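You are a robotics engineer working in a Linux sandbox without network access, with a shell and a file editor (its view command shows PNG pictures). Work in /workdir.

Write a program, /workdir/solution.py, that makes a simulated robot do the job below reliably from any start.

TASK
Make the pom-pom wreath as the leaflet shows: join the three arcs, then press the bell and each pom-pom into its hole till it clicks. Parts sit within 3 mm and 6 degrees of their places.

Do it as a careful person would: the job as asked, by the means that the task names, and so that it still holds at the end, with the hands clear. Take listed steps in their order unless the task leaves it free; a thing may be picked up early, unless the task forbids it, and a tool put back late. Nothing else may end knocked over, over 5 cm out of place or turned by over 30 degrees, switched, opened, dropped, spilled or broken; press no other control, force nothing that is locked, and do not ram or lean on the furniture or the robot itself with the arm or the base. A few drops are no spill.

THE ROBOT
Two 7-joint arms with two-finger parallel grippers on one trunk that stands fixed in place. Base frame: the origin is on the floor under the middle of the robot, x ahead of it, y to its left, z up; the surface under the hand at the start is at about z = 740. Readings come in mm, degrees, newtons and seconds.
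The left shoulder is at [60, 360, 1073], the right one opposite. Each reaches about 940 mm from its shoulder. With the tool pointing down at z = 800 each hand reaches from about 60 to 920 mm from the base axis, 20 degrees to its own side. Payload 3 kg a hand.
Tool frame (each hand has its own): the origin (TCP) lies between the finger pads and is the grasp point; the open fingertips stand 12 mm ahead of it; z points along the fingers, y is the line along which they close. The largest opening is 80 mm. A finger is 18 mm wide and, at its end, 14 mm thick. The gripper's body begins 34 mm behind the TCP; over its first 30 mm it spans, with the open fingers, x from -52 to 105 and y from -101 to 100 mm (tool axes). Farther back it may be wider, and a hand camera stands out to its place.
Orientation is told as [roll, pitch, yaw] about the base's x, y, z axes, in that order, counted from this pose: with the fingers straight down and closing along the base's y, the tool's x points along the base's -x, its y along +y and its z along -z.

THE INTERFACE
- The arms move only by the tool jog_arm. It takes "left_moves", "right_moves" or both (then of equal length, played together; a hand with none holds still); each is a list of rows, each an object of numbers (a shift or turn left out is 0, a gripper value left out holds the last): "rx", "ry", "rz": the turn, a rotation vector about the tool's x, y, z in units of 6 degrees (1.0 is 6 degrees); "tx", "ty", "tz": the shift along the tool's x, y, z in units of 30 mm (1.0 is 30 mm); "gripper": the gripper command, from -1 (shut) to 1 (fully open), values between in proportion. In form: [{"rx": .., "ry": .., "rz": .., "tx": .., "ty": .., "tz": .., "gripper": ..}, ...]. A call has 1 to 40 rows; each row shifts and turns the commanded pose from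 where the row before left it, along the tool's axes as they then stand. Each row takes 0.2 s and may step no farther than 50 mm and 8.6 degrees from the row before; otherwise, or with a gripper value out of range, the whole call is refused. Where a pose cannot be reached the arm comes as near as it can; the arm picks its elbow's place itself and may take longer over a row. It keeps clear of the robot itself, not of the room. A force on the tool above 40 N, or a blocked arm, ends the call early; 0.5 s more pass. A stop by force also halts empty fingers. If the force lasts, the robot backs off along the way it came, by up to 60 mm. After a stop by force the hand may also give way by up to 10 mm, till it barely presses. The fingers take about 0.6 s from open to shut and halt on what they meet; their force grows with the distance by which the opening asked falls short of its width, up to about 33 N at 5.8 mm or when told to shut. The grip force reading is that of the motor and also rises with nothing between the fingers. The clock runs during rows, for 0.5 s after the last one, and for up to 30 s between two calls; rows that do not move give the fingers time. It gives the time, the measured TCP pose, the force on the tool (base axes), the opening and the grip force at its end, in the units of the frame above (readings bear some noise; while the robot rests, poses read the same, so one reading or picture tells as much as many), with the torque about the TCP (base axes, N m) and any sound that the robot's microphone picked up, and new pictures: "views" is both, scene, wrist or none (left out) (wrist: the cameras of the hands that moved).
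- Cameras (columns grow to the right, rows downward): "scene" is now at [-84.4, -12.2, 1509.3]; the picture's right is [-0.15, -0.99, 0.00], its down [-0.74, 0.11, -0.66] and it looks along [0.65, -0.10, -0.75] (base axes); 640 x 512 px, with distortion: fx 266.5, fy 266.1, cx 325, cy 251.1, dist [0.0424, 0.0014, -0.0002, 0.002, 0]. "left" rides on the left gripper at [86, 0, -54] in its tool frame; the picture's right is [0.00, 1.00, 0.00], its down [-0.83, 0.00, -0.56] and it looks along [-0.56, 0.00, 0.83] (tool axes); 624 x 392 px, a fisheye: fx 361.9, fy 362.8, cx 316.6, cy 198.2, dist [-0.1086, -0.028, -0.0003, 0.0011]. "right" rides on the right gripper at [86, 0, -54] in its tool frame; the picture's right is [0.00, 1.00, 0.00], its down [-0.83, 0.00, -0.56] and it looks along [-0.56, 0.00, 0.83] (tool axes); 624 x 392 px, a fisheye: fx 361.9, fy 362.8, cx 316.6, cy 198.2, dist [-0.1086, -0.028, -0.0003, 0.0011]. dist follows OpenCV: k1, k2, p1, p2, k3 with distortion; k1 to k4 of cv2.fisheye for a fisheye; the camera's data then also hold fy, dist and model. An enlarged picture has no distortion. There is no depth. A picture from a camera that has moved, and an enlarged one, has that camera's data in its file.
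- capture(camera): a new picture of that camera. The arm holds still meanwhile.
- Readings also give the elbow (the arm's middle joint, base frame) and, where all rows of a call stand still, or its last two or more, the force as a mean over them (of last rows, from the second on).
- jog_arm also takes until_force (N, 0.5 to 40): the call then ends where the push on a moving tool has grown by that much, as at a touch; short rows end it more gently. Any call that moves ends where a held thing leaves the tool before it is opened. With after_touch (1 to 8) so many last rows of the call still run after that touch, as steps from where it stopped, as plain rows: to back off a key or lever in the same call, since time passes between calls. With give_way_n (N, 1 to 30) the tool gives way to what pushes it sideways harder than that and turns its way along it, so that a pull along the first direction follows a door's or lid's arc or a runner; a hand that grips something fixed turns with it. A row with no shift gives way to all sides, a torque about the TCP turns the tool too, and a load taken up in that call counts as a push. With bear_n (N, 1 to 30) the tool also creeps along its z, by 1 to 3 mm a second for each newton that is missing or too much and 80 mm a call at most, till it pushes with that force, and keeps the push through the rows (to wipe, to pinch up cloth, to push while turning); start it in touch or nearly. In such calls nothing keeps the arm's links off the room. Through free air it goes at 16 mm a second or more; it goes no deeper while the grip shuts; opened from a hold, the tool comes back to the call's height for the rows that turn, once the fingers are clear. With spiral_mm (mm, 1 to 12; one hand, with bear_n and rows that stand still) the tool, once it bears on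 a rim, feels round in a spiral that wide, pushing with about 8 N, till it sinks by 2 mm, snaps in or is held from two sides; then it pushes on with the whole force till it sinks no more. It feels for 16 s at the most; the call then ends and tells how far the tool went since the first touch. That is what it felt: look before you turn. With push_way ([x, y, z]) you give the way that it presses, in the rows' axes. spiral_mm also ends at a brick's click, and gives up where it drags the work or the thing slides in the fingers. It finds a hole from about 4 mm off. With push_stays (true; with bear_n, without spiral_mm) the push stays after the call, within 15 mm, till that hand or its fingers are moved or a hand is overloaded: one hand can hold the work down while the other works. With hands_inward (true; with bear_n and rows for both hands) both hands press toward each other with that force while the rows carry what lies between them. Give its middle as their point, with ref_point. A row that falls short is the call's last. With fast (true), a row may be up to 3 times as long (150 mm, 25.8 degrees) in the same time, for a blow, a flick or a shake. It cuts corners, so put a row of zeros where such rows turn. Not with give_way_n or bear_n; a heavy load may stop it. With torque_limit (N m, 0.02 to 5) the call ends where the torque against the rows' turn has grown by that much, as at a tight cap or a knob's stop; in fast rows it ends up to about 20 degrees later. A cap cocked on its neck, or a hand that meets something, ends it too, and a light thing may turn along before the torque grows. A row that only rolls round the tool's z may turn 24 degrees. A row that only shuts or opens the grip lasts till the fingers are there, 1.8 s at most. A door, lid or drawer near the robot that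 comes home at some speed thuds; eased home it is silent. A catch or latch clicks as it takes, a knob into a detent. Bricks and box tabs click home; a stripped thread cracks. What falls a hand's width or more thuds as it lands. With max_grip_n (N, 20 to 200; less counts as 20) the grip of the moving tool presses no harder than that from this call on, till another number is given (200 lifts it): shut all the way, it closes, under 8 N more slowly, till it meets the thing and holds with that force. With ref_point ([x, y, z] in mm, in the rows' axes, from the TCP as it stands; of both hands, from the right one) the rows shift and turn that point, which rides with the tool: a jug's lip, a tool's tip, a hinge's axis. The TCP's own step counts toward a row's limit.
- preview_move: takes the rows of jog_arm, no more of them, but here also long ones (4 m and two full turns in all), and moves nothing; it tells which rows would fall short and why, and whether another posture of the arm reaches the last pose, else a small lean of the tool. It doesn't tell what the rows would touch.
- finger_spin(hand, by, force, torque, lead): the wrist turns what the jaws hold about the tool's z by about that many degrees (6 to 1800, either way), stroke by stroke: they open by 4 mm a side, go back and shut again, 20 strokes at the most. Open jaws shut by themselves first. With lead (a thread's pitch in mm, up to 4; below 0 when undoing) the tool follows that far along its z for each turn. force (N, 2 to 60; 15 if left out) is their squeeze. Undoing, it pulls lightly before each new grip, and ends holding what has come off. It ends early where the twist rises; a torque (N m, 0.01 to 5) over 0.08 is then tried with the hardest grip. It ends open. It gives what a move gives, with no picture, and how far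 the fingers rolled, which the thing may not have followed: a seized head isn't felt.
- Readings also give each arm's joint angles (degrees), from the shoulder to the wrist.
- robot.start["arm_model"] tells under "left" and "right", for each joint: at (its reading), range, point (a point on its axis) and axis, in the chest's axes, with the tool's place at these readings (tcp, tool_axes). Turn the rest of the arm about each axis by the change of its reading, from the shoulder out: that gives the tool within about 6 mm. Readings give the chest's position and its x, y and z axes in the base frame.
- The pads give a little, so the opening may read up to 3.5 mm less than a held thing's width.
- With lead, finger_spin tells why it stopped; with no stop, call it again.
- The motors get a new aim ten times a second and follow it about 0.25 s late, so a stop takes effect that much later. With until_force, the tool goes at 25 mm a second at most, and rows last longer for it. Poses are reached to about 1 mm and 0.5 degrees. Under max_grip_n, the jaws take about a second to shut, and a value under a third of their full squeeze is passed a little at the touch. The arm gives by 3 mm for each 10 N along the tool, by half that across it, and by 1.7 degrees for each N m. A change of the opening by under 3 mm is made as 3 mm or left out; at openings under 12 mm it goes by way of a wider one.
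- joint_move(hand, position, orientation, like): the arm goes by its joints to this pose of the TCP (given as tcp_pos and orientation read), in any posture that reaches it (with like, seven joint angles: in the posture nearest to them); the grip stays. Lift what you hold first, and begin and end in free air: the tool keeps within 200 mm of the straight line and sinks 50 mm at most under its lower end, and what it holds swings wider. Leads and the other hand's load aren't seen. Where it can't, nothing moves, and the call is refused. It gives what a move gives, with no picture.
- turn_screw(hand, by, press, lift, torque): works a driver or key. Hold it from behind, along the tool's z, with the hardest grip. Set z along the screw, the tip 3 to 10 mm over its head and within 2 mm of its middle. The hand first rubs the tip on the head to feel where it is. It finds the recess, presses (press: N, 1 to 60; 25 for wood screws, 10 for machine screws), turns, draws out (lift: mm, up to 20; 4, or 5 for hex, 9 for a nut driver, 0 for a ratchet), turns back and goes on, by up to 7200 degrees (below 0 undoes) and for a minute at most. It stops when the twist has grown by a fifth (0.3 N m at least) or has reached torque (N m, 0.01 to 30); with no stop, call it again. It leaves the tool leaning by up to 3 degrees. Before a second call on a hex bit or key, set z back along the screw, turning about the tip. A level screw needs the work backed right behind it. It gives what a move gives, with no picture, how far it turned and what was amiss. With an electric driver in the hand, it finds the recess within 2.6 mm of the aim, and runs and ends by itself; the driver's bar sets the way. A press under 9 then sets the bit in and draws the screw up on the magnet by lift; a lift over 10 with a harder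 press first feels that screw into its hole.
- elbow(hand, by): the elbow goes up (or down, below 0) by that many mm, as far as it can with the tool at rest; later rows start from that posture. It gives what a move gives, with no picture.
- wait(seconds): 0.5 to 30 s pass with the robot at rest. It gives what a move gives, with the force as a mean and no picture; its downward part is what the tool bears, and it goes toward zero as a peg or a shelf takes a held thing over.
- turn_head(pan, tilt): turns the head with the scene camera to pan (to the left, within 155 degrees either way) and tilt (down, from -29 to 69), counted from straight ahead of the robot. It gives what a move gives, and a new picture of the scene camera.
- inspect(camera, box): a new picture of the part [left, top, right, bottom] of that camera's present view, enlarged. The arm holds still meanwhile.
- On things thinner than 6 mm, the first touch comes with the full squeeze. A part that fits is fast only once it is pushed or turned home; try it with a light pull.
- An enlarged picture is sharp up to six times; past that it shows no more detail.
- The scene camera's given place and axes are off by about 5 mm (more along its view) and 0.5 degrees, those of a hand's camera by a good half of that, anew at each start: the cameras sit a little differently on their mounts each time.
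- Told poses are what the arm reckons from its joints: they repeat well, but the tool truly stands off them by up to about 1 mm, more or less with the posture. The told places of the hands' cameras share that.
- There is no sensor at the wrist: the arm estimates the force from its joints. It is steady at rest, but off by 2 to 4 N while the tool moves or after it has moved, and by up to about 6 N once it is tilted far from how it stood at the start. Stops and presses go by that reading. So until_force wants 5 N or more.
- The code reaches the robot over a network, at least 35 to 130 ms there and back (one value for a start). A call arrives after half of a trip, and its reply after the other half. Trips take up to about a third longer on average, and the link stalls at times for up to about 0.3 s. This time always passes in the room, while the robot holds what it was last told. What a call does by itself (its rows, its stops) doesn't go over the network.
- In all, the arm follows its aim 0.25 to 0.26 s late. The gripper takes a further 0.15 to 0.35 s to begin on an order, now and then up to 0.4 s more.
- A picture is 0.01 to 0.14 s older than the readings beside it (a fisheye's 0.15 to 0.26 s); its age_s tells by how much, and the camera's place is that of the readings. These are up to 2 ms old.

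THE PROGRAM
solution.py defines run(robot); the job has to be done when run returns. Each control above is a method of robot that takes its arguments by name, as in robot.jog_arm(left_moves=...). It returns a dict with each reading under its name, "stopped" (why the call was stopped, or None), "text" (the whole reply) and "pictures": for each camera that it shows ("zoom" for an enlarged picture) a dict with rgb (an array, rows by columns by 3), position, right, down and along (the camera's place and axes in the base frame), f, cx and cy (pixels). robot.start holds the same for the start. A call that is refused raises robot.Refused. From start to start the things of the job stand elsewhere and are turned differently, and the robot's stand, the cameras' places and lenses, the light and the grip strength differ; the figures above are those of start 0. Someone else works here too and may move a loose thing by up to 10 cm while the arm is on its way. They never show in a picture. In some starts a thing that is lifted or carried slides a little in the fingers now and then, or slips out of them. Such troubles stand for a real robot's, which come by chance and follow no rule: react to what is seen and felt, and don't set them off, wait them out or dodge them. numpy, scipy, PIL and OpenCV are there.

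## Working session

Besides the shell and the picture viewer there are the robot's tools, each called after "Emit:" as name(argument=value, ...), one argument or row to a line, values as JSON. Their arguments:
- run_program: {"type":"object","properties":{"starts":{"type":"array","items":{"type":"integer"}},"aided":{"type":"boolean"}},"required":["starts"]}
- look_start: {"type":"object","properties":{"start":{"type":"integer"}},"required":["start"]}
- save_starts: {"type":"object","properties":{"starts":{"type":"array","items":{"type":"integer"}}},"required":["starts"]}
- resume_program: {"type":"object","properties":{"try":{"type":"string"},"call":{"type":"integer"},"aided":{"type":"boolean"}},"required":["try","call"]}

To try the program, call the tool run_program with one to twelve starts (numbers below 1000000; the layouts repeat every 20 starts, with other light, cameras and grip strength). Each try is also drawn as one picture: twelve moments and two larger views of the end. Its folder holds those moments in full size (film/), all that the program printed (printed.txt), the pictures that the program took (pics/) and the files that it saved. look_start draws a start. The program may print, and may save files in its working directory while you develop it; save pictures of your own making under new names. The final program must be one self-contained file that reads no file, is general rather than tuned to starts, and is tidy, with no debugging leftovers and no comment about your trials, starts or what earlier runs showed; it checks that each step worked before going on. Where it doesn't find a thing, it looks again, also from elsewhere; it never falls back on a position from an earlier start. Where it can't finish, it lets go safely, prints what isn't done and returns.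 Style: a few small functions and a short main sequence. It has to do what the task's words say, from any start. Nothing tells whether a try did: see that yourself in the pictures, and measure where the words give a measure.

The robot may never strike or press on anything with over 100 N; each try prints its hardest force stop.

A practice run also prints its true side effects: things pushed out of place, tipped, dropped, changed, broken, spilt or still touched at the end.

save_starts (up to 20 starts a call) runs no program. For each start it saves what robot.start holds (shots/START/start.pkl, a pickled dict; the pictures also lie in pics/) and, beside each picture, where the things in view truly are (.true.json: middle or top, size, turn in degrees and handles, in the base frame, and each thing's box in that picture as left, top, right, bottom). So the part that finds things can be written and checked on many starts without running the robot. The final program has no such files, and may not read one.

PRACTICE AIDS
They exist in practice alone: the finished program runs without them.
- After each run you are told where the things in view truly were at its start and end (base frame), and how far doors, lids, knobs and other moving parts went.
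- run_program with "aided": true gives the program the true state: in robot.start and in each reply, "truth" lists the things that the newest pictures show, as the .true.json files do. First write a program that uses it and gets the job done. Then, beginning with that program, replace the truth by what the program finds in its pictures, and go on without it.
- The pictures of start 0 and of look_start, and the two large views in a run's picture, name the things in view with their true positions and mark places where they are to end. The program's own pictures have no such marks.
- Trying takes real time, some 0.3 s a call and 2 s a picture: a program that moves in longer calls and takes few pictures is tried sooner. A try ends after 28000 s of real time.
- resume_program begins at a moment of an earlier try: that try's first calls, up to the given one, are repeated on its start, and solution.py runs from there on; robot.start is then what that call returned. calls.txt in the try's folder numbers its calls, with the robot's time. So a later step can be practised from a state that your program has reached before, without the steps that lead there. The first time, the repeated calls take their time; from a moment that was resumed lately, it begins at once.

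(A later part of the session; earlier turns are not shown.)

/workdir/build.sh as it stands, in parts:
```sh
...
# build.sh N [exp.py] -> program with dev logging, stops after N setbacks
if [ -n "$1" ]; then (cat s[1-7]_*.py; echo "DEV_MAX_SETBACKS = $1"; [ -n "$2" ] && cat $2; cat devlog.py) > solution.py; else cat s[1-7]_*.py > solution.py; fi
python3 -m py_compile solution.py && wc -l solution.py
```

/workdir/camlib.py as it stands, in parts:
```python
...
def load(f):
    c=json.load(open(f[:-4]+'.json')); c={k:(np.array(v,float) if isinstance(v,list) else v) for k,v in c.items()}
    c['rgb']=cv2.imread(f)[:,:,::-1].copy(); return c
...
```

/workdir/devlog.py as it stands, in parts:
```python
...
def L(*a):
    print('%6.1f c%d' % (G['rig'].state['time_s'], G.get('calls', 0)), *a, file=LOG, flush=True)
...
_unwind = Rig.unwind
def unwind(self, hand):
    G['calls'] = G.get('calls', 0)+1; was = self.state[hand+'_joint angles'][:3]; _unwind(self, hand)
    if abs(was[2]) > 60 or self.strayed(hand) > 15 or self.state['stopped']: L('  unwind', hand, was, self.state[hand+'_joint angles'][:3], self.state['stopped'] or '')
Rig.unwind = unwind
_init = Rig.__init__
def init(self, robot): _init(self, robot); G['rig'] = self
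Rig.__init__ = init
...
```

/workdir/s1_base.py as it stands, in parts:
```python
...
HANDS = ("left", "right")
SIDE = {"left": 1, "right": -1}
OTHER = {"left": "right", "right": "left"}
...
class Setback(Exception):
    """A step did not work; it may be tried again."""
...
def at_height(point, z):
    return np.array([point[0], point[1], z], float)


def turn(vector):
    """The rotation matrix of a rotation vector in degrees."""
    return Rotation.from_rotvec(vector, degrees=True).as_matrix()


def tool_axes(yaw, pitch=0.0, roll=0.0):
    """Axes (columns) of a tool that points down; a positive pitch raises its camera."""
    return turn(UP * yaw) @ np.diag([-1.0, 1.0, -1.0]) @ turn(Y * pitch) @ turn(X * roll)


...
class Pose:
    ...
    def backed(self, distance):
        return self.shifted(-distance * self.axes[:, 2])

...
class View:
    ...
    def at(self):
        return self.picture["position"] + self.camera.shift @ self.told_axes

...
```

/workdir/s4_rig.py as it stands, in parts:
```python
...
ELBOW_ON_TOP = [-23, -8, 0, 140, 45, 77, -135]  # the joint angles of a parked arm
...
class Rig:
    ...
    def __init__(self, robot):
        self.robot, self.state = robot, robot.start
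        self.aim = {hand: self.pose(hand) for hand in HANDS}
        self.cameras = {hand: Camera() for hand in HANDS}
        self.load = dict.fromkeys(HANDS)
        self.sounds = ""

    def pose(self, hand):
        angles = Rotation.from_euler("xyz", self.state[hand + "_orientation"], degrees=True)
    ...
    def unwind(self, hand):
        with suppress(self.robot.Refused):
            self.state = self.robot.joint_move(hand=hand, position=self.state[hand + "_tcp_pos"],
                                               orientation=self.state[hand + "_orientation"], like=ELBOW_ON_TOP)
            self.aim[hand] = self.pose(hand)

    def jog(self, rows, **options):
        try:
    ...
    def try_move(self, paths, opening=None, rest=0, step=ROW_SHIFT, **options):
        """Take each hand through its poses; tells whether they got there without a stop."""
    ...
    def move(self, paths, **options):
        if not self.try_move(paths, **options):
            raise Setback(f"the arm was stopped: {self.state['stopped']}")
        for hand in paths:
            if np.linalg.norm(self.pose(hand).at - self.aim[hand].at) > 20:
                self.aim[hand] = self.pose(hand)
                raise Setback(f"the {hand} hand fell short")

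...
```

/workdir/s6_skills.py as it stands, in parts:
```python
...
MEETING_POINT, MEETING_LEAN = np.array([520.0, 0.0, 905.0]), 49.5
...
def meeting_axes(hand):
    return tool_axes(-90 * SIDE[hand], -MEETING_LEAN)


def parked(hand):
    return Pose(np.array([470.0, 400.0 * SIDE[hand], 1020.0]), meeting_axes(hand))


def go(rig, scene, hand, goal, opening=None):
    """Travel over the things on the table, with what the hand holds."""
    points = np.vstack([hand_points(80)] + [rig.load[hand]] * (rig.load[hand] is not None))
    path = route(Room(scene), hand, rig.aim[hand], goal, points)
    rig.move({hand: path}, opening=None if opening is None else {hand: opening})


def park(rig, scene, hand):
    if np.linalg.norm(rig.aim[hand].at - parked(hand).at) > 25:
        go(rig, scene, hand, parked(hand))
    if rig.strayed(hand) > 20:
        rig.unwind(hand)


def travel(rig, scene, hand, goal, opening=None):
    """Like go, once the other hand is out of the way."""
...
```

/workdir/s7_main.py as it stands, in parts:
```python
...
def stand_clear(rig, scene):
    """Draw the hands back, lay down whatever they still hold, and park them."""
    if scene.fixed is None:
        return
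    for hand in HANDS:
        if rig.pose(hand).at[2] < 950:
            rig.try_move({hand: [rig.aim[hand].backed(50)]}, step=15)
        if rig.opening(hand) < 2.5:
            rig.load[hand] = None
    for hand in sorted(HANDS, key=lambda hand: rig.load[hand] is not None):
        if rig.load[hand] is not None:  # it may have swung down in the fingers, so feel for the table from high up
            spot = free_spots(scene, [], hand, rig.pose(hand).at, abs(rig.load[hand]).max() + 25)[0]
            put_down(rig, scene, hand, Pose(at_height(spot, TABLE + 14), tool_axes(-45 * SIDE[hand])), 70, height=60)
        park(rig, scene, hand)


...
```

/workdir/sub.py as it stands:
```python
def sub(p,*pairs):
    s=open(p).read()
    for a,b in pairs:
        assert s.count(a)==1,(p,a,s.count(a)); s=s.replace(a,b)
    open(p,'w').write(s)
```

Emit:
run_program(
  starts=[62,66,68,71],
  aided=true,
)

```text
start 62: the program ran to its end; ended at 1331 s after 689 calls; force stops 0; side effects: none; picture: runs/050_start62/film.png
truly, at the start (base frame, mm): hanger arc middle [671.0, -9.0, 746.0], turned 1.0 degrees; wreath arc middle [599.0, 152.0, 746.0], turned -4.0 degrees; wreath arc middle [584.0, -126.0, 746.0], turned -178.0 degrees; big white pom-pom middle [370.0, 274.0, 757.0], turned -161.0 degrees; wreath bell middle [725.0, -345.0, 758.0], turned 148.0 degrees; big white pom-pom middle [519.0, -17.0, 757.0], turned 108.0 degrees; big green pom-pom middle [563.0, -384.0, 760.0], turned 165.0 degrees; big white pom-pom middle [668.0, -185.0, 761.0], turned 140.0 degrees; big red pom-pom middle [722.0, 189.0, 760.0], turned 34.0 degrees; big white pom-pom middle [621.0, 174.0, 772.0], turned -3.0 degrees; big green pom-pom middle [573.0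, 57.0, 757.0], turned 14.0 degrees; big white pom-pom middle [733.0, -280.0, 760.0], turned 36.0 degrees; big red pom-pom middle [453.0, -157.0, 760.0], turned 171.0 degrees; big white pom-pom middle [598.0, -183.0, 757.0], turned 115.0 degrees; big green pom-pom middle [546.0, 425.0, 760.0], turned -23.0 degrees; pom-pom block middle [492.0, 299.0, 751.0], turned -95.0 degrees
truly, at the end (base frame, mm): hanger arc middle [486.0, 43.0, 746.0], turned -65.0 degrees; wreath arc middle [359.0, 50.0, 746.0], turned 55.0 degrees; wreath arc middle [409.0, -59.0, 746.0], turned 175.0 degrees; big white pom-pom middle [333.0, 41.0, 768.0], turned 115.0 degrees; wreath bell middle [502.0, 25.0, 766.0], turned -82.0 degrees; big white pom-pom middle [483.0, 66.0, 768.0], turned 152.0 degrees; big green pom-pom middle [471.0, -58.0, 768.0], turned -130.0 degrees; big white pom-pom middle [668.0, -185.0, 761.0], turned 140.0 degrees; big red pom-pom middle [384.0, -72.0, 768.0], turned 173.0 degrees; big white pom-pom middle [560.0, -148.0, 763.0], turned -94.0 degrees; big green pom-pom middle [446.0, 92.0, 768.0], turned 48.0 degrees; big white pom-pom middle [733.0, -280.0, 760.0], turned 36.0 degrees; big red pom-pom middle [359.0, 78.0, 768.0], turned -167.0 degrees; big white pom-pom middle [401.0, 97.0, 768.0], turned -160.0 degrees; big green pom-pom middle [328.0, -5.0, 768.0], turned -64.0 degrees; pom-pom block middle [595.0, -270.0, 751.0], turned -90.0 degrees
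Setback: the arm was stopped: stopped in row 8 (left hand): the force on the tool changed by as much as was asked; the commanded pose now lies on the row's line, as far along as the tool got.
Setback: the other hand did not get hold of the red pom-pom.
Setback: dropped low.
Setback: the other hand did not get hold of the white pom-pom.
Setback: the peg met neither its hole nor the wood beside it.
Setback: dropped low.
Setback: the right hand fell short.
Setback: the right hand fell short.
Setback: the right hand fell short.
Setback: the right hand fell short.
Setback: the right hand fell short.
Setback: the right hand fell short.
Setback: the right hand fell short.
Setback: the right hand fell short.
Setback: the right hand fell short.
Not done: hole 7 lacks its white pom-pom; hole 9 lacks its white pom-pom; hole 11 lacks its white pom-pom.
time 1331.2 misses 15

start 66: the program ran to its end; ended at 1695 s after 841 calls; force stops 0; side effects: none; picture: runs/050_start66/film.png
truly, at the start (base frame, mm): hanger arc middle [637.0, -77.0, 746.0], turned -164.0 degrees; wreath arc middle [622.0, 76.0, 746.0], turned 0.0 degrees; wreath arc middle [584.0, -226.0, 746.0], turned -178.0 degrees; big white pom-pom middle [442.0, 277.0, 760.0], turned 136.0 degrees; wreath bell middle [663.0, -292.0, 754.0], turned 44.0 degrees; big white pom-pom middle [746.0, 115.0, 760.0], turned -77.0 degrees; big green pom-pom middle [460.0, -241.0, 760.0], turned -134.0 degrees; big white pom-pom middle [467.0, -361.0, 760.0], turned 176.0 degrees; big red pom-pom middle [523.0, 318.0, 760.0], turned -171.0 degrees; big white pom-pom middle [759.0, 240.0, 760.0], turned 144.0 degrees; big green pom-pom middle [680.0, 53.0, 772.0], turned 109.0 degrees; big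 white pom-pom middle [657.0, -484.0, 760.0], turned -173.0 degrees; big red pom-pom middle [738.0, -271.0, 760.0], turned 107.0 degrees; big white pom-pom middle [734.0, -459.0, 760.0], turned 156.0 degrees; big green pom-pom middle [469.0, -101.0, 760.0], turned 27.0 degrees; pom-pom block middle [595.0, 210.0, 751.0], turned -90.0 degrees
truly, at the end (base frame, mm): hanger arc middle [482.0, -5.0, 746.0], turned -61.0 degrees; wreath arc middle [354.0, -7.0, 746.0], turned 59.0 degrees; wreath arc middle [413.0, -112.0, 746.0], turned 179.0 degrees; big white pom-pom middle [392.0, 42.0, 768.0], turned 1.0 degrees; wreath bell middle [499.0, -21.0, 766.0], turned -91.0 degrees; big white pom-pom middle [350.0, -104.0, 768.0], turned 133.0 degrees; big green pom-pom middle [438.0, 42.0, 768.0], turned -16.0 degrees; big white pom-pom middle [477.0, 19.0, 768.0], turned -47.0 degrees; big red pom-pom middle [352.0, 20.0, 768.0], turned 28.0 degrees; big white pom-pom middle [499.0, -67.0, 768.0], turned -11.0 degrees; big green pom-pom middle [475.0, -106.0, 768.0], turned -120.0 degrees; big white pom-pom middle [435.0, -128.0, 768.0], turned -161.0 degrees; big red pom-pom middle [390.0, -128.0, 768.0], turned -6.0 degrees; big white pom-pom middle [329.0, -18.0, 768.0], turned -114.0 degrees; big green pom-pom middle [328.0, -65.0, 768.0], turned -89.0 degrees; tall fir tree middle [490.0, 570.0, 798.0], turned -90.0 degrees
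Setback: the fingers shut to 0 mm, not to 44.
Setback: the other hand did not get hold of the red pom-pom.
Setback: dropped low.
Setback: the green pom-pom is not where it was seen.
Setback: the other hand did not get hold of the white pom-pom.
Setback: dropped low.
Setback: the white pom-pom is not where it was seen.
Setback: dropped low.
The wreath is made.
time 1695.1 misses 4

start 68: the program ran to its end; ended at 1984 s after 965 calls; force stops 0; side effects: none; picture: runs/050_start68/film.png
truly, at the start (base frame, mm): hanger arc middle [677.0, 132.0, 746.0], turned -74.0 degrees; wreath arc middle [404.0, 168.0, 746.0], turned -145.0 degrees; wreath arc middle [574.0, -37.0, 746.0], turned 5.0 degrees; big white pom-pom middle [613.0, 277.0, 760.0], turned -179.0 degrees; wreath bell middle [473.0, -256.0, 758.0], turned -162.0 degrees; big white pom-pom middle [464.0, 406.0, 760.0], turned -126.0 degrees; big green pom-pom middle [658.0, -265.0, 760.0], turned 165.0 degrees; big white pom-pom middle [458.0, -39.0, 760.0], turned 179.0 degrees; big red pom-pom middle [756.0, 443.0, 760.0], turned -94.0 degrees; big white pom-pom middle [526.0, 210.0, 763.0], turned -26.0 degrees; big green pom-pom middle [711.0, 80.0, 772.0], turned -123.0 degrees; big white pom-pom middle [725.0, -271.0, 760.0], turned 34.0 degrees; big red pom-pom middle [612.0, -77.0, 757.0], turned 124.0 degrees; big white pom-pom middle [539.0, -34.0, 772.0], turned 83.0 degrees; big green pom-pom middle [534.0, 514.0, 760.0], turned 139.0 degrees; turned post middle [583.0, -377.0, 825.0], turned -90.0 degrees
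truly, at the end (base frame, mm): hanger arc middle [421.0, 6.0, 746.0], turned -178.0 degrees; wreath arc middle [476.0, 122.0, 746.0], turned -58.0 degrees; wreath arc middle [356.0, 116.0, 746.0], turned 62.0 degrees; big white pom-pom middle [332.0, 104.0, 768.0], turned -157.0 degrees; wreath bell middle [398.0, -1.0, 765.0], turned -44.0 degrees; big white pom-pom middle [392.0, 168.0, 768.0], turned -119.0 degrees; big green pom-pom middle [334.0, 58.0, 768.0], turned -148.0 degrees; big white pom-pom middle [477.0, 150.0, 768.0], turned 145.0 degrees; big red pom-pom middle [353.0, 144.0, 768.0], turned -116.0 degrees; big white pom-pom middle [503.0, 65.0, 768.0], turned 92.0 degrees; big green pom-pom middle [482.0, 25.0, 768.0], turned 63.0 degrees; big white pom-pom middle [357.0, 20.0, 768.0], turned 123.0 degrees; big red pom-pom middle [502.0, 111.0, 768.0], turned 153.0 degrees; big white pom-pom middle [444.0, 0.0, 768.0], turned -144.0 degrees; big green pom-pom middle [436.0, 171.0, 768.0], turned 177.0 degrees; turned post middle [583.0, -377.0, 825.0], turned -90.0 degrees
Setback: it is not clear which arc has the loop.
Setback: the arm was stopped: stopped in row 5 (left hand): the held thing left the tool; the commanded pose is now the measured one.
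Setback: the other hand did not get hold of the red pom-pom.
Setback: the arm was stopped: stopped in row 9 (left hand): the held thing left the tool; the commanded pose is now the measured one.
Setback: dropped low.
Setback: the arm was stopped: stopped in row 7 (right hand): the held thing left the tool; the commanded pose is now the measured one.
Setback: the other hand did not get hold of the white pom-pom.
Setback: the peg does not find its hole.
Setback: dropped low.
Setback: dropped low.
Setback: the white pom-pom is not where it was seen.
The wreath is made.
time 1984.0 misses 26

start 71: the program ran to its end; ended at 1550 s after 785 calls; force stops 0; side effects: wreath white1 is still touched; picture: runs/050_start71/film.png
truly, at the start (base frame, mm): hanger arc middle [681.0, -71.0, 746.0], turned 177.0 degrees; wreath arc middle [701.0, 71.0, 746.0], turned 2.0 degrees; wreath arc middle [691.0, -227.0, 746.0], turned 179.0 degrees; big white pom-pom middle [751.0, 342.0, 760.0], turned 87.0 degrees; wreath bell middle [818.0, -381.0, 758.0], turned -135.0 degrees; big white pom-pom middle [851.0, 215.0, 760.0], turned -9.0 degrees; big green pom-pom middle [816.0, -247.0, 765.0], turned -13.0 degrees; big white pom-pom middle [564.0, -382.0, 760.0], turned -17.0 degrees; big red pom-pom middle [765.0, 136.0, 760.0], turned 38.0 degrees; big white pom-pom middle [615.0, 101.0, 759.0], turned -102.0 degrees; big green pom-pom middle [563.0, 113.0, 757.0], turned -161.0 degrees; big white pom-pom middle [680.0, -471.0, 760.0], turned -121.0 degrees; big red pom-pom middle [604.0, -492.0, 760.0], turned -155.0 degrees; big white pom-pom middle [620.0, -284.0, 759.0], turned -135.0 degrees; big green pom-pom middle [722.0, 6.0, 757.0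], turned -144.0 degrees; pom-pom block middle [729.0, 215.0, 751.0], turned -90.0 degrees
truly, at the end (base frame, mm): hanger arc middle [545.0, -5.0, 746.0], turned -59.0 degrees; wreath arc middle [418.0, -13.0, 746.0], turned 62.0 degrees; wreath arc middle [481.0, -115.0, 746.0], turned -179.0 degrees; big white pom-pom middle [520.0, 73.0, 965.0], turned 83.0 degrees; wreath bell middle [563.0, -21.0, 765.0], turned -89.0 degrees; big white pom-pom middle [851.0, 215.0, 760.0], turned -9.0 degrees; big green pom-pom middle [543.0, -106.0, 768.0], turned 64.0 degrees; big white pom-pom middle [393.0, -25.0, 768.0], turned -114.0 degrees; big red pom-pom middle [458.0, -131.0, 768.0], turned -179.0 degrees; big white pom-pom middle [539.0, 18.0, 768.0], turned -89.0 degrees; big green pom-pom middle [499.0, 40.0, 768.0], turned 0.0 degrees; big white pom-pom middle [680.0, -471.0, 760.0], turned -121.0 degrees; big red pom-pom middle [415.0, 15.0, 768.0], turned -118.0 degrees; big white pom-pom middle [454.0, 38.0, 768.0], turned -90.0 degrees; big green pom-pom middle [394.0, -72.0, 768.0], turned -39.0 degrees; pom-pom block middle [729.0, 215.0, 751.0], turned -90.0 degrees
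Setback: the other hand did not get hold of the red pom-pom.
Setback: dropped low.
Setback: there is no room over the hole.
Setback: the other hand did not get hold of the white pom-pom.
Setback: the peg does not find its hole.
Setback: dropped low.
Setback: the arm was stopped: stopped in row 6 (right hand): the force on the tool changed by as much as was asked; the commanded pose now lies on the row's line, as far along as the tool got.
Setback: the right hand fell short.
Setback: the right hand fell short.
Setback: the right hand fell short.
Setback: the right hand fell short.
Setback: the right hand fell short.
Setback: the right hand fell short.
Setback: the right hand fell short.
Setback: the right hand fell short.
Not done: hole 7 lacks its white pom-pom; hole 9 lacks its white pom-pom; hole 11 lacks its white pom-pom.
time 1549.8 misses 26
```

```bash
cd /workdir; for s in 62 71; do echo "=== $s"; n=$(grep -n "fell short" runs/050_start$s/log.txt | head -1 | cut -d: -f1); sed -n "$((n-16)),$((n+9))p" runs/050_start$s/log.txt | cut -c1-330; done
```

```text
=== 62
1241.6 c642   TRUE white left tilt 2 yaw 112.0 toolx 130 c [ 1.9 -0.2  1.1] off [0.7 1.6 0.7]
1241.6 c642   tip left [ 5.7  1.6 32.8] off [0.7 1.6 0.7]
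1241.6 c642   lean [10.4  1.4] at [0.6 0.8 0.6]
1244.0 c644   RESIDUAL [2]
1244.0 c644   fit find_hole 3 [ 3  9 11] moved [ 2.4 -1.1  0.3] [-0.  -0.1  0.1]
1251.7 c650 DROP low [349.3 -46.5 786.7]
1251.7 c650 SETBACK dropped low ['fit_ball', 'find_hole']
1251.7 c650 stand_clear
1286.9 c666   unmatched truth [] loose 3 of 3 new [('white', array([389.4,  -9.1, 759.5]), True)]
1286.9 c666 survey [([416.0, 10.0], 24, 3, True)] w389,-9 w669,-178 w727,-283
1286.9 c666 fit_ball white 7
1286.9 c666  aside white [389.4  -9.1 759.5] el 88 True
1301.1 c668   observe white True [388.9  -8.4 759.1] moved [-0.5  0.6 -0.4] peg 9 el 88 turned 0 True 1043
1301.1 c668      truth [389.0, -9.0, 766.0] el 90 err [ 0.1  0.6 -0.9]
1307.7 c672   grasped right [388.   -9.3 765.7] [ -0.3 -11.8  40.1] err [ 0.2  0.1 -0.2] w 38.1 cost 6
1321.3 c677    jog fit_ball right [ 505.1 -264.1  936.9]  F [2.8, 0.0, -1.6] w 54.1 ['right hand out of reach, approached as far as the arm can: row 11 (row 11: joint 1, 6 at its end (1 is at the shoulder); short by 17.0 mm and 7.0 degr']
1321.3 c677 SETBACK the right hand fell short ['fit_ball']
1321.3 c677 stand_clear
1322.5 c678    jog stand_clear right [ 493.2 -274.6  962.3]  F [2.2, 0.7, -2.3] w 54.1 ['right hand out of reach, approached as far as the arm can: row 3 (row 3: joint 1, 6 at its end (1 is at the shoulder); short by 8.0 mm and 1.0 degrees']
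1323.3 c679    jog stand_clear right [ 492.3 -275.7  962.3]  F [2.1, -0.1, -1.2] w 54.1 ['right hand out of reach, approached as far as the arm can: row 1 (row 1: joint 1, 6 at its end (1 is at the shoulder); short by 13.0 mm and 7.0 degree']
1323.3 c679 SETBACK the right hand fell short ['stand_clear']
1323.3 c679 stand_clear
1324.1 c680    jog stand_clear right [ 491.6 -275.9  963. ]  F [3.6, 0.3, -1.7] w 54.1 ['right hand out of reach, approached as far as the arm can: row 1 (row 1: joint 1, 6 at its end (1 is at the shoulder); short by 14.0 mm and 7.0 degree']
1324.1 c680 SETBACK the right hand fell short ['stand_clear']
1324.1 c680 stand_clear
1324.9 c681    jog stand_clear right [ 490.  -277.2  962.7]  F [2.8, -0.3, -0.7] w 54.1 ['right hand out of reach, approached as far as the arm can: row 1 (row 1: joint 1, 6 at its end (1 is at the shoulder); short by 14.0 mm and 6.0 degree']
=== 71
1436.4 c728      truth [464.0, -52.0, 766.0] el 90 err [13.  -4.6 -5.7]
1440.5 c730    jog grasp right [481.  -51.3 789.1]  F [-0.6, 1.5, 4.5] w 51.5 ['touch']
1440.5 c730 SETBACK the arm was stopped: stopped in row 6 (right hand): the force on the tool changed by as much as was asked; the commanded pose now lies on the row's line, as far along as the tool got ['fit_ball', 'lay_ball_aside', 'grasp']
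1440.5 c730 stand_clear
1473.9 c746   unmatched truth [] loose 3 of 3 new []
1473.9 c746 survey [([480.0, -46.0], 31, 3, True)] w464,-51 w683,-464 w846,214
1473.9 c746 fit_ball white 7
1473.9 c746  aside white [464.7 -51.9 758.8] el 89 True
1488.6 c748   observe white True [463.9 -51.8 760.6] moved [-0.8  0.2  1.8] peg -6 el 88 turned 2 True 664
1488.6 c748      truth [464.0, -52.0, 766.0] el 90 err [0.2 0.2 0.5]
1495.5 c752   grasped right [465.2 -54.3 767. ] [ -0.1 -25.3 109.9] err [0.3 0.2 0.1] w 38.0 cost 3
1512.8 c758   observe white True [ 547.2 -244.7  760. ] moved [-0.8  5.3 -0.5] peg 7 el 32 turned 10 True 718
1512.8 c758      truth [553.0, -245.0, 763.0] el 27 err [-0.7  0.9  0.1]
1519.2 c762   grasped right [ 573.8 -240.9  779.1] [   0.    31.5 -173.2] err [-0.7  0.5 -0.2] w 4.5 cost -9
1528.2 c765   taker sees [ 1.  -0.2  1.5]
1535.2 c770    jog hand_over right [518.5 -77.9 927.5]  F [1.9, -0.8, 1.0] w 25.5 ['right hand out of reach, approached as far as the arm can: row 1 (row 1: joint 5, 6 at its end (1 is at the shoulder); short by 8.0 mm and 0.0 degrees']
1535.2 c770 SETBACK the right hand fell short ['fit_ball', 'hand_over']
1535.2 c770 stand_clear
1537.7 c772    jog stand_clear right [516.8 -86.7 934.6]  F [1.9, -0.4, 0.5] w 25.5 ['right hand out of reach, approached as far as the arm can: row 2 (row 2: joint 5, 6 at its end (1 is at the shoulder); short by 14.0 mm and 1.0 degree']
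1538.5 c773    jog stand_clear right [ 511.6 -105.9  937.7]  F [2.2, -1.1, 0.6] w 25.5 ['right hand out of reach, approached as far as the arm can: row 1 (row 1: joint 5, 6 at its end (1 is at the shoulder); short by 22.0 mm and 1.0 degree']
1538.5 c773 SETBACK the right hand fell short ['stand_clear']
1538.5 c773 stand_clear
1541.0 c775    jog stand_clear right [ 509.7 -114.8  945.3]  F [1.2, 0.2, 0.9] w 25.5 ['right hand out of reach, approached as far as the arm can: row 2 (row 2: joint 5, 6 at its end (1 is at the shoulder); short by 14.0 mm and 1.0 degree']
1541.9 c776    jog stand_clear right [ 507.  -124.6  946.5]  F [2.3, -0.6, 0.0] w 25.5 ['right hand out of reach, approached as far as the arm can: row 1 (row 1: joint 5, 6 at its end (1 is at the shoulder); short by 34.0 mm and 1.0 degree']
1541.9 c776 SETBACK the right hand fell short ['stand_clear']
1541.9 c776 stand_clear
```

```bash
cd /workdir && python3 - <<'E'
import numpy as np
np.set_printoptions(precision=0,suppress=True,linewidth=200)
for s in (62,71):
    J=np.load(f'runs/050_start{s}/joints.npy'); print(s,len(J))
    for r in J[-44:-14]: print('%7.1f'%r[0], r[8:15], r[18:21])
E
python3 - <<'E'
import pickle
s=pickle.load(open('/workdir/shots/0/start.pkl','rb')); m=s['arm_model']['right']
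print(m.keys() if isinstance(m,dict) else type(m)); print([j['range'] for j in m['joints']] if 'joints' in m else m)
E
```

```text
62 674
 1245.1 [ -25.   -8.    1.  140.   46.   78. -136.] [  97. -376. 1397.]
 1246.5 [ -25.   -8.    1.  140.   46.   78. -136.] [  97. -376. 1397.]
 1247.8 [ -25.   -8.    1.  140.   46.   78. -136.] [  97. -376. 1397.]
 1249.2 [ -25.   -8.    1.  140.   46.   78. -136.] [  97. -376. 1397.]
 1250.1 [ -25.   -8.    1.  140.   46.   78. -136.] [  97. -376. 1397.]
 1251.7 [ -25.   -8.    1.  140.   46.   78. -136.] [  97. -376. 1397.]
 1253.1 [ -25.   -8.    1.  140.   46.   78. -136.] [  97. -376. 1397.]
 1256.0 [ -25.   -8.    1.  140.   46.   78. -136.] [  97. -376. 1397.]
 1261.0 [-18.  -7.  50. 127.  14.  72.  26.] [  90. -303. 1393.]
 1262.0 [-18.  -8.  50. 127.  14.  72.  25.] [  90. -303. 1393.]
 1264.5 [ -6.  37.  41.  78. -19.  81.  35.] [ 305. -332. 1287.]
 1266.3 [ -6.  37.  41.  78. -19.  81.  35.] [ 305. -332. 1287.]
 1269.0 [-35.  24.  39.  95. -15.  75.   7.] [ 241. -425. 1337.]
 1270.8 [-36.  23.  39.  95. -15.  75.   7.] [ 240. -425. 1337.]
 1273.3 [-42. -24.  36. 142.  11.  73. -15.] [  43. -280. 1389.]
 1275.0 [-42. -24.  35. 142.  11.  73. -15.] [  42. -279. 1389.]
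 1278.2 [-21.   4.  51. 119. -18.  67. -52.] [ 154. -328. 1384.]
 1279.2 [-21.   4.  51. 119. -17.  67. -52.] [ 153. -328. 1384.]
 1282.3 [ -23.   -4.   44.  127.    3.   56. -161.] [ 116. -321. 1392.]
 1283.3 [ -23.   -4.   44.  127.    3.   56. -161.] [ 116. -322. 1392.]
 1286.9 [ -42.   -8.   17.  139.   46.   80. -137.] [ 102. -366. 1397.]
 1300.1 [-65. -27. 123. 145.  67.  19. -41.] [  44. -165. 1335.]
 1301.1 [-65. -27. 123. 145.  67.  19. -41.] [  45. -165. 1335.]
 1302.3 [-73. -33. 132. 140.  77.  19. -48.] [  54. -132. 1307.]
 1304.5 [-79. -39. 138. 136.  84.  19. -54.] [  66. -107. 1280.]
 1306.1 [-79. -39. 138. 136.  84.  19. -54.] [  66. -107. 1280.]
 1307.7 [-72. -33. 130. 140.  74.  20. -46.] [  53. -135. 1310.]
 1313.1 [-113.  -43.  144.  141.    8.  -28. -142.] [ 209. -135. 1257.]
 1315.0 [-114.  -49.  145.  139.    6.  -30. -138.] [ 218. -121. 1231.]
 1316.2 [-114.  -49.  145.  139.    5.  -31. -138.] [ 219. -122. 1231.]
71 771
 1465.1 [-25.   0.  47. 123. -16.  64. -60.] [ 137. -330. 1389.]
 1466.2 [-25.   0.  47. 123. -16.  64. -60.] [ 137. -329. 1389.]
 1469.2 [ -22.   -6.   36.  129.    4.   56. -169.] [ 112. -329. 1394.]
 1470.3 [ -22.   -6.   36.  129.    4.   56. -169.] [ 112. -329. 1394.]
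 1473.9 [ -40.   -8.   15.  139.   47.   80. -137.] [ 102. -367. 1397.]
 1487.5 [  -9.   22.   38.  138.   29.   24. -110.] [ 246. -338. 1341.]
 1488.6 [  -9.   22.   38.  138.   29.   24. -110.] [ 246. -338. 1341.]
 1489.9 [  -6.   28.   37.  137.   28.   18. -110.] [ 273. -334. 1319.]
 1492.2 [  -3.   34.   35.  135.   26.   14. -109.] [ 297. -325. 1295.]
 1493.9 [  -3.   34.   35.  135.   26.   14. -109.] [ 297. -325. 1295.]
 1495.5 [  -6.   28.   38.  137.   27.   19. -108.] [ 268. -332. 1323.]
 1500.4 [  6.  40.   5. 102.   4.  77.   8.] [ 325. -326. 1261.]
 1502.5 [  6.  44.   5. 101.   3.  75.   8.] [ 335. -325. 1245.]
 1503.8 [  6.  44.   5. 101.   4.  75.   8.] [ 335. -325. 1245.]
 1505.0 [ 6. 44.  5. 95.  3. 80.  8.] [ 336. -326. 1245.]
 1511.8 [   4.   16.    1.  139. -115.    4.  -58.] [ 227. -346. 1353.]
 1512.8 [   4.   16.    1.  139. -114.    4.  -59.] [ 227. -346. 1353.]
 1514.0 [  -6.   25.   13.  129. -141.    6.  -43.] [ 268. -363. 1325.]
 1516.3 [  -6.   32.   13.  124. -142.    8.  -43.] [ 295. -366. 1300.]
 1517.5 [  -6.   32.   13.  124. -142.    8.  -43.] [ 295. -366. 1300.]
 1519.2 [  -4.   25.   10.  127. -137.    4.  -47.] [ 267. -359. 1326.]
 1523.4 [ -14.   49.   35.  104. -134.  -33.   60.] [ 345. -381. 1231.]
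 1526.4 [ -14.   49.   35.  104. -134.  -33.   60.] [ 345. -381. 1231.]
 1528.2 [ -14.   49.   35.  104. -134.  -33.   60.] [ 345. -381. 1231.]
 1530.1 [ -14.   49.   35.  104. -134.  -33.   60.] [ 345. -381. 1231.]
 1531.8 [ -14.   49.   35.  104. -134.  -33.   60.] [ 345. -381. 1231.]
 1533.1 [ -14.   49.   35.  104. -134.  -33.   60.] [ 345. -381. 1231.]
 1534.3 [ -24.   49.   46.  105. -148.  -33.   72.] [ 336. -417. 1238.]
 1535.2 [ -33.   51.   56.  106. -163.  -32.   84.] [ 326. -452. 1238.]
 1536.7 [ -33.   51.   56.  106. -163.  -33.   84.] [ 327. -451. 1238.]
dict_keys(['at', 'range', 'point', 'axis', 'slides', 'tcp', 'tool_axes'])
{'at': [2.6, -7.4, 3.2, 129.12, 0.58, 58.09, 5.01], 'range': [[-164.0, 164.0], [-99.0, 99.0], [-164.0, 164.0], [6.0, 174.0], [-164.0, 164.0], [-33.0, 179.0], [-209.0, 119.0]], 'point': [[60.0, -360.0, 0.0], [60.0, -360.0, 0.0], [19.3, -361.8, 313.4], [100.7, -353.5, 324.0], [468.9, -317.2, 192.2], [468.9, -317.2, 192.2], [556.8, -308.7, 85.4]], 'axis': [[0.0, 0.0, 1.0], [-0.0454, 0.999, 0.0], [-0.1286, -0.0058, 0.9917], [-0.1006, 0.9949, -0.0072], [0.8465, 0.0818, -0.526], [-0.0953, 0.9954, 0.0014], [0.0028, 0.0017, -1.0]], 'slides': [False, False, False, False, False, False, False], 'tcp': [557.1, -308.5, -14.6], 'tool_axes': [[-1.0, -0.008, -0.0029], [-0.0081, 1.0, 0.0017], [0.0028, 0.0017, -1.0]]}
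```

```bash
cd /workdir && grep -h -m2 "out of reach" -r runs/050_start62/calls.txt | cut -c1-700; sed -n '675,680p' runs/050_start62/calls.txt | cut -c1-400; n=$(grep -n "no room over" runs/050_start71/log.txt | head -1 | cut -d: -f1); sed -n "$((n-16)),$((n+8))p" runs/050_start71/log.txt | cut -c1-220; n=$(grep -n "changed by as much" runs/050_start71/log.txt | head -1 | cut -d: -f1); sed -n "$((n-9)),$((n))p" runs/050_start71/log.txt | cut -c1-220
python3 - <<'E'
import numpy as np, glob
n=0;low=[]
for f in sorted(glob.glob('runs/0[34]*/joints.npy')):
    J=np.load(f)
    if len(J)<300: continue
    n+=1; m=min(J[:,6].min(),J[:,13].min()); w=max(abs(J[:,5]).max(),abs(J[:,12]).max())
    if m<8 or w>110: low.append((f.split('/')[1],round(m),round(w)))
print(n,low)
E
```

```text
675 1316.2 s jog_arm
676 1317.4 s jog_arm
677 1321.3 s jog_arm
678 1322.5 s jog_arm
679 1323.3 s jog_arm
680 1324.1 s jog_arm
 557.8 c284   RESIDUAL [1]
 557.8 c284   fit find_hole 3 [1 4 5 7] moved [ 1.7  0.3 -0.7] [-0.2 -0.  -0.2]
 564.9 c290 DROP low [387.3 -64.6 787.9]
 564.9 c290 SETBACK dropped low ['fit_ball', 'find_hole']
 564.9 c290 stand_clear
 599.6 c305   unmatched truth [] loose 8 of 8 new [('green', array([371.9, -52. , 772.2]), True)]
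 599.6 c305 survey [([474.0, -42.0], 29, 3, True)] g371,-52 g815,-250 w551,195 w557,-379 w624,-288 w683,-463 w746,340 w845,215
 599.6 c305 fit_ball green 6
 599.6 c305  aside green [371.9 -52.  772.2] el 24 True
 615.5 c307   observe green True [372.  -52.5 772.1] moved [ 0.1 -0.5 -0.1] peg -35 el 25 turned 1 True 909
 615.5 c307      truth [376.0, -56.0, 775.0] el 27 err [ 0.5  0.4 -0.4]
 622.4 c311   grasped left [371.9 -52.2 779.4] [ -0.2  -0.1 169.7] err [-0.1  0.3  0.3] w 38.5 cost -5
 635.4 c317   observe green True [469.1 173.5 760. ] moved [ 1.1  1.5 -0.5] peg 94 el 1 turned 6 True 718
 635.4 c317      truth [467.0, 181.0, 760.0] el 0 err [ 1.6 -1.5  0.1]
 641.7 c321   grasped left [466.8 206.5 762. ] [  0.    0.1 -85.9] err [ 0.3 -0.4 -0. ] w 4.5 cost -11
 647.6 c324   taker sees [-0.9 -0.1 -0.9]
 656.0 c329 SETBACK there is no room over the hole ['fit_ball']
 656.0 c329 stand_clear
 665.3 c333    jog stand_clear right [ 554.  -234.5  771.5]  F [0.5, 0.1, 0.7] w 38.2 ['touch']
 699.7 c349   unmatched truth [] loose 8 of 8 new [('green', array([ 589. , -193.3,  759.9]), True)]
 699.7 c349 survey [([472.0, -42.0], 29, 3, True)] g589,-193 g815,-250 w550,196 w556,-380 w624,-288 w682,-464 w746,340 w845,214
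 699.7 c349 fit_ball green 6
 699.7 c349  aside green [ 589.  -193.3  759.9] el 53 True
 716.1 c352   observe green True [ 589.7 -193.8  759.6] moved [ 0.6 -0.5 -0.3] peg -132 el 53 turned 0 True 882
 716.1 c352      truth [587.0, -196.0, 765.0] el 55 err [ 0.3 -0.5 -0.6]
1383.5 c709 stand_clear
1419.1 c725   unmatched truth [] loose 3 of 3 new [('white', array([464.6, -51.5, 758.5]), True)]
1419.1 c725 survey [([480.0, -46.0], 31, 3, True)] w464,-51 w682,-464 w846,214
1419.1 c725 fit_ball white 7
1419.1 c725  aside white [464.6 -51.5 758.5] el 89 True
1432.8 c726   unwind right [-119.7, 50.5, 100.3] [-24.6, -7.3, 0.4] 
1436.4 c728   observe white True [480.5 -51.8 760. ] moved [15.9 -0.2  1.5] peg -126 el 3 turned 88 True 152
1436.4 c728      truth [464.0, -52.0, 766.0] el 90 err [13.  -4.6 -5.7]
1440.5 c730    jog grasp right [481.  -51.3 789.1]  F [-0.6, 1.5, 4.5] w 51.5 ['touch']
1440.5 c730 SETBACK the arm was stopped: stopped in row 6 (right hand): the force on the tool changed by as much as was asked; the commanded pose now lies on the row's line, as far along as the tool got ['fit_ball', 'lay
62 [('030_start52', 5, 86), ('030_start54', 5, 93), ('030_start55', -1, 88), ('030_start56', -3, 88), ('030_start57', -1, 86), ('030_start58', 2, 90), ('030_start59', -10, 84), ('031_start60', -11, 87), ('031_start61', -4, 87), ('031_start62', 1, 84), ('031_start63', 4, 85), ('031_start64', 0, 87), ('031_start65', -4, 91), ('031_start66', 2, 87), ('031_start67', 0, 89), ('031_start68', 1, 84), ('031_start69', -2, 84), ('031_start73', -13, 85), ('031_start79', 6, 87), ('032_start70', -13, 87), ('032_start71', 5, 92), ('032_start72', -4, 88), ('032_start74', 6, 90), ('032_start75', 5, 87), ('032_start76', -10, 87), ('032_start77', 0, 87), ('032_start78', 1, 88), ('032_start80',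 4, 88), ('032_start81', -4, 108), ('032_start82', 0, 87), ('032_start83', -1, 90), ('035_start100', -11, 104), ('035_start103', 1, 88), ('041_start112', 5, 86), ('041_start114', -2, 93), ('041_start62', 1, 84), ('041_start70', 4, 91), ('041_start81', 4, 108), ('041_start82', 1, 86), ('042_start112', -6, 94), ('043_start112', -8, 115), ('044_start112', -8, 99), ('044_start70', -2, 95), ('044_start81', 5, 82), ('047_start63', -1, 70), ('047_start65', 4, 82), ('047_start66', 4, 92), ('047_start67', -28, 74), ('048_start68', -4, 94), ('048_start69', -25, 108), ('048_start71', 5, 114), ('048_start72', -12, 108), ('048_start73', -13, 107), ('048_start74', 5, 87), ('048_start75', -11, 90), ('048_start78', -3, 89), ('049_start62', -33, 138), ('049_start66', -1, 127), ('049_start68', -4, 111), ('049_start73', -11, 93), ('049_start75', -8, 109), ('049_start77', -13, 88)]
```

```bash
cd /workdir && python3 - <<'E'
from sub import sub
sub('s4_rig.py',
('''        self.sounds = ""

    def pose''','''        self.stuck = set()  # the hands that have fallen short of a pose
        self.sounds = ""

    def pose'''),
('''    def unwind(self, hand):
        with suppress(self.robot.Refused):
            self.state = self.robot.joint_move(hand=hand, position=self.state[hand + "_tcp_pos"],
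                                               orientation=self.state[hand + "_orientation"], like=ELBOW_ON_TOP)
            self.aim[hand] = self.pose(hand)
''','''    def unwind(self, hand, pose):
        """Go by the joints to a pose in free air, and end with the elbow on top."""
        angles = Rotation.from_matrix(pose.axes @ tool_axes(0).T).as_euler("xyz", degrees=True)
        with suppress(self.robot.Refused):
            self.state = self.robot.joint_move(hand=hand, position=pose.at.tolist(), orientation=angles.tolist(),
                                               like=ELBOW_ON_TOP)
        self.aim[hand] = self.pose(hand)
'''),
('''                self.aim[hand] = self.pose(hand)
                raise Setback(f"the {hand} hand fell short")''','''                self.aim[hand] = self.pose(hand)
                self.stuck.add(hand)
                raise Setback(f"the {hand} hand fell short")'''))
sub('s6_skills.py',
('''        rig.unwind(hand)


''','''        rig.unwind(hand, parked(hand))


def free_arm(rig, scene, hand):
    """Park an arm that is stuck; where a joint's end bars the path, it rises and goes by its joints."""
    with suppress(Setback):
        go(rig, scene, hand, parked(hand))
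    rig.try_move({hand: [Pose(at_height(rig.aim[hand].at, parked(hand).at[2]), rig.aim[hand].axes)]})
    rig.unwind(hand, parked(hand))
    rig.stuck.remove(hand)


'''))
sub('s7_main.py',
('''            rig.load[hand] = None
    for hand in sorted''','''            rig.load[hand] = None
    for hand in sorted(rig.stuck):
        free_arm(rig, scene, hand)
    for hand in sorted'''))
sub('devlog.py',
('def unwind(self, hand):','def unwind(self, hand, pose):'),
('_unwind(self, hand)\n','_unwind(self, hand, pose)\n'))
E
cat > exp_stuck.py <<'E'
def fk_case(rig, scene, n):
    R = rig.robot
    def jm(hand, pose, like):
        a = Rotation.from_matrix(pose.axes @ tool_axes(0).T).as_euler('xyz', degrees=True)
        rig.state = R.joint_move(hand=hand, position=pose.at.tolist(), orientation=a.tolist(), like=like); rig.aim[hand] = rig.pose(hand)
        L('  posed', hand, rig.state[hand + '_joint angles'])
    if n in (0, 2):
        giver = 'right' if n == 0 else 'left'; taker = OTHER[giver]; s = -SIDE[giver]
        axes = meeting_axes(giver) @ turn(Y * 0)
        jm(giver, Pose(MEETING_POINT + 33 * axes[:, 0], axes).backed(45), [-24 * s, 49, 46 * s, 105, -148 * s, -33, 72 if s > 0 else -160])
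        rig.move({taker: [Pose(MEETING_POINT, meeting_axes(taker))]}, opening={taker: 40})
        rig.move({giver: [rig.aim[giver].backed(40), parked(giver)]})
    else:
        jm('right', Pose(np.array([540., -200, 900]), tool_axes(100, 25)), [-114, -49, 145, 139, 5, -31, -138])
        rig.move({'right': [Pose(np.array([490., -290, 860]), tool_axes(60, 30))]})
        rig.move({'right': [parked('right')]})
    L('NOT STUCK', n)
    raise Setback('case over')
def assemble(rig, scene):
    n = G['case'] = G.get('case', -1) + 1
    L('CASE', n, [rig.state[h + '_joint angles'] for h in HANDS], [rig.pose(h).at for h in HANDS])
    if n > 2: raise SystemError('too many setbacks: experiment over')
    try: fk_case(rig, scene, n)
    except rig.robot.Refused as e: L('REFUSED', e); raise Setback('refused')
_sv0 = survey
def survey(rig, scene, sway):
    if scene.fixed is None: _sv0(rig, scene, sway)
E
./build.sh 12 exp_stuck.py
```

```text
1920 solution.py
```

Emit:
run_program(
  starts=[71],
)

```text
start 71: the program ran to its end; ended at 98 s after 32 calls; force stops 0; side effects: none; picture: runs/051_start71/film.png
truly, at the start (base frame, mm): hanger arc middle [681.0, -71.0, 746.0], turned 177.0 degrees; wreath arc middle [701.0, 71.0, 746.0], turned 2.0 degrees; wreath arc middle [691.0, -227.0, 746.0], turned 179.0 degrees; big white pom-pom middle [751.0, 342.0, 760.0], turned 87.0 degrees; wreath bell middle [818.0, -381.0, 758.0], turned -135.0 degrees; big white pom-pom middle [851.0, 215.0, 760.0], turned -9.0 degrees; big green pom-pom middle [816.0, -247.0, 765.0], turned -13.0 degrees; big white pom-pom middle [564.0, -382.0, 760.0], turned -17.0 degrees; big red pom-pom middle [765.0, 136.0, 760.0], turned 38.0 degrees; big white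 pom-pom middle [615.0, 101.0, 759.0], turned -102.0 degrees; big green pom-pom middle [563.0, 113.0, 757.0], turned -161.0 degrees; big white pom-pom middle [680.0, -471.0, 760.0], turned -121.0 degrees; big red pom-pom middle [604.0, -492.0, 760.0], turned -155.0 degrees; big white pom-pom middle [620.0, -284.0, 759.0], turned -135.0 degrees; big green pom-pom middle [722.0, 6.0, 757.0], turned -144.0 degrees; pom-pom block middle [729.0, 215.0, 751.0], turned -90.0 degrees
truly, at the end (base frame, mm): hanger arc middle [681.0, -71.0, 746.0], turned 177.0 degrees; wreath arc middle [701.0, 71.0, 746.0], turned 2.0 degrees; wreath arc middle [691.0, -227.0, 746.0], turned 179.0 degrees; big white pom-pom middle [751.0, 342.0, 760.0], turned 87.0 degrees; wreath bell middle [818.0, -381.0, 758.0], turned -135.0 degrees; big white pom-pom middle [851.0, 215.0, 760.0], turned -9.0 degrees; big green pom-pom middle [816.0, -247.0, 765.0], turned -13.0 degrees; big white pom-pom middle [564.0, -382.0, 760.0], turned -17.0 degrees; big red pom-pom middle [765.0, 136.0, 760.0], turned 38.0 degrees; big white pom-pom middle [615.0, 101.0, 759.0], turned -102.0 degrees; big green pom-pom middle [563.0, 113.0, 757.0], turned -161.0 degrees; big white pom-pom middle [680.0, -471.0, 760.0], turned -121.0 degrees; big red pom-pom middle [604.0, -492.0, 760.0], turned -155.0 degrees; big white pom-pom middle [620.0, -284.0, 759.0], turned -135.0 degrees; big green pom-pom middle [722.0, 6.0, 757.0], turned -144.0 degrees; mitten arm middle [485.0, 570.0, 784.0], turned -90.0 degrees
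Setback: the right hand fell short.
Setback: case over.
Setback: case over.
SystemError: too many setbacks: experiment over
time 97.7 misses 0
```

```bash
cd /workdir; cut -c1-420 runs/051_start71/log.txt
```

```text
   0.0 c0 stand_clear
  27.3 c13 survey [([694.0, -158.0], 268, 1, False), ([687.0, 8.0], 266, 1, True), ([704.0, 0.0], 92, 1, False)] b822,-377 r609,-488 r759,130 g558,110 g717,8 g815,-249 w557,-379 w622,98 w625,-288 w683,-463 w745,340 w845,214
  27.3 c13 CASE 0 [[-0.5, -8.0, -23.2, 139.5, 43.1, 76.6, -134.2], [-10.1, -7.6, -13.7, 139.3, 44.1, 77.2, -135.0]] [array([ 470.1,  400.4, 1019.8]), array([ 471.2, -400.1, 1020.2])]
  57.4 c13   posed right [-24.1, 48.4, 45.8, 104.6, -149.0, -33.0, 72.4]
  60.7 c15    jog  right [518.8 -78.2 927.1]  F [2.1, -0.2, -0.8] w 0.0 ['right hand out of reach, approached as far as the arm can: row 1 (row 1: joint 5, 6 at its end (1 is at the shoulder); short by 11.0 mm and 1.0 degree']
  60.7 c15 SETBACK the right hand fell short []
  60.7 c15 stand_clear
  63.2 c17    jog stand_clear right [517.3 -86.9 935.7]  F [3.3, 0.5, -0.1] w 0.0 ['right hand out of reach, approached as far as the arm can: row 2 (row 2: joint 5, 6 at its end (1 is at the shoulder); short by 14.0 mm and 1.0 degree']
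  64.0 c18    jog stand_clear right [ 511.9 -106.6  938.5]  F [2.2, 0.7, 0.2] w 0.0 ['right hand out of reach, approached as far as the arm can: row 1 (row 1: joint 5, 6 at its end (1 is at the shoulder); short by 22.0 mm and 1.0 degree']
  64.0 c18 SETBACK the right hand fell short ['stand_clear']
  65.0 c19    jog stand_clear right [ 510.9 -106.1  949.5]  F [1.4, 0.1, 0.1] w 0.0 ['right hand out of reach, approached as far as the arm can: row 1 (row 1: joint 5, 6 at its end (1 is at the shoulder); short by 30.0 mm and 0.0 degree']
  71.0 c20   unwind right [-40.7, 47.8, 61.2] [-27.7, -7.3, 3.5] 
  74.9 c22 survey [([694.0, -158.0], 268, 1, False), ([687.0, 8.0], 266, 1, True), ([704.0, 0.0], 92, 1, False)] b822,-377 r609,-488 r759,130 g558,110 g717,8 g815,-249 w557,-379 w622,98 w625,-288 w683,-463 w745,340 w845,214
  74.9 c22 CASE 1 [[-23.0, -7.4, -1.0, 139.2, 44.9, 78.2, -135.8], [-27.7, -7.4, 3.5, 139.1, 45.4, 78.7, -136.3]] [array([ 470.4,  400.2, 1019.7]), array([ 469.9, -399.9, 1019.6])]
  78.8 c22   posed right [-86.1, -32.8, 110.9, 131.7, 9.3, 43.7, -81.0]
  83.9 c24 NOT STUCK 1
  83.9 c24 SETBACK case over []
  83.9 c24 stand_clear
  86.0 c25 survey [([694.0, -158.0], 268, 1, False), ([687.0, 8.0], 266, 1, True), ([704.0, 0.0], 92, 1, False)] b822,-377 r609,-488 r759,130 g558,110 g717,8 g815,-249 w557,-379 w622,98 w625,-288 w683,-463 w745,340 w845,214
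  86.0 c25 CASE 2 [[-22.9, -7.5, -1.1, 139.2, 44.9, 78.2, -135.8], [-24.4, -7.3, 0.2, 139.2, 45.1, 78.6, -136.3]] [array([ 470.1,  400. , 1019.9]), array([ 469.9, -400. , 1019.4])]
  88.5 c25   posed left [3.4, 14.5, 22.6, 132.8, 78.9, 39.3, -132.5]
  94.0 c27 NOT STUCK 2
  94.0 c27 SETBACK case over []
  94.0 c27 stand_clear
  97.7 c29 survey [([694.0, -158.0], 268, 1, False), ([687.0, 8.0], 266, 1, True), ([704.0, 0.0], 92, 1, False)] b822,-377 r609,-488 r759,130 g558,110 g717,8 g815,-249 w557,-379 w622,98 w625,-288 w683,-463 w745,340 w845,214
  97.7 c29 CASE 3 [[-20.8, -7.1, -3.1, 138.9, 44.9, 78.2, -135.7], [-21.4, -7.7, -2.6, 139.5, 45.2, 78.0, -135.8]] [array([ 472.3,  399.3, 1020.1]), array([ 470.2, -399.2, 1020.3])]
  97.7 c29 SystemError: too many setbacks: experiment over
```

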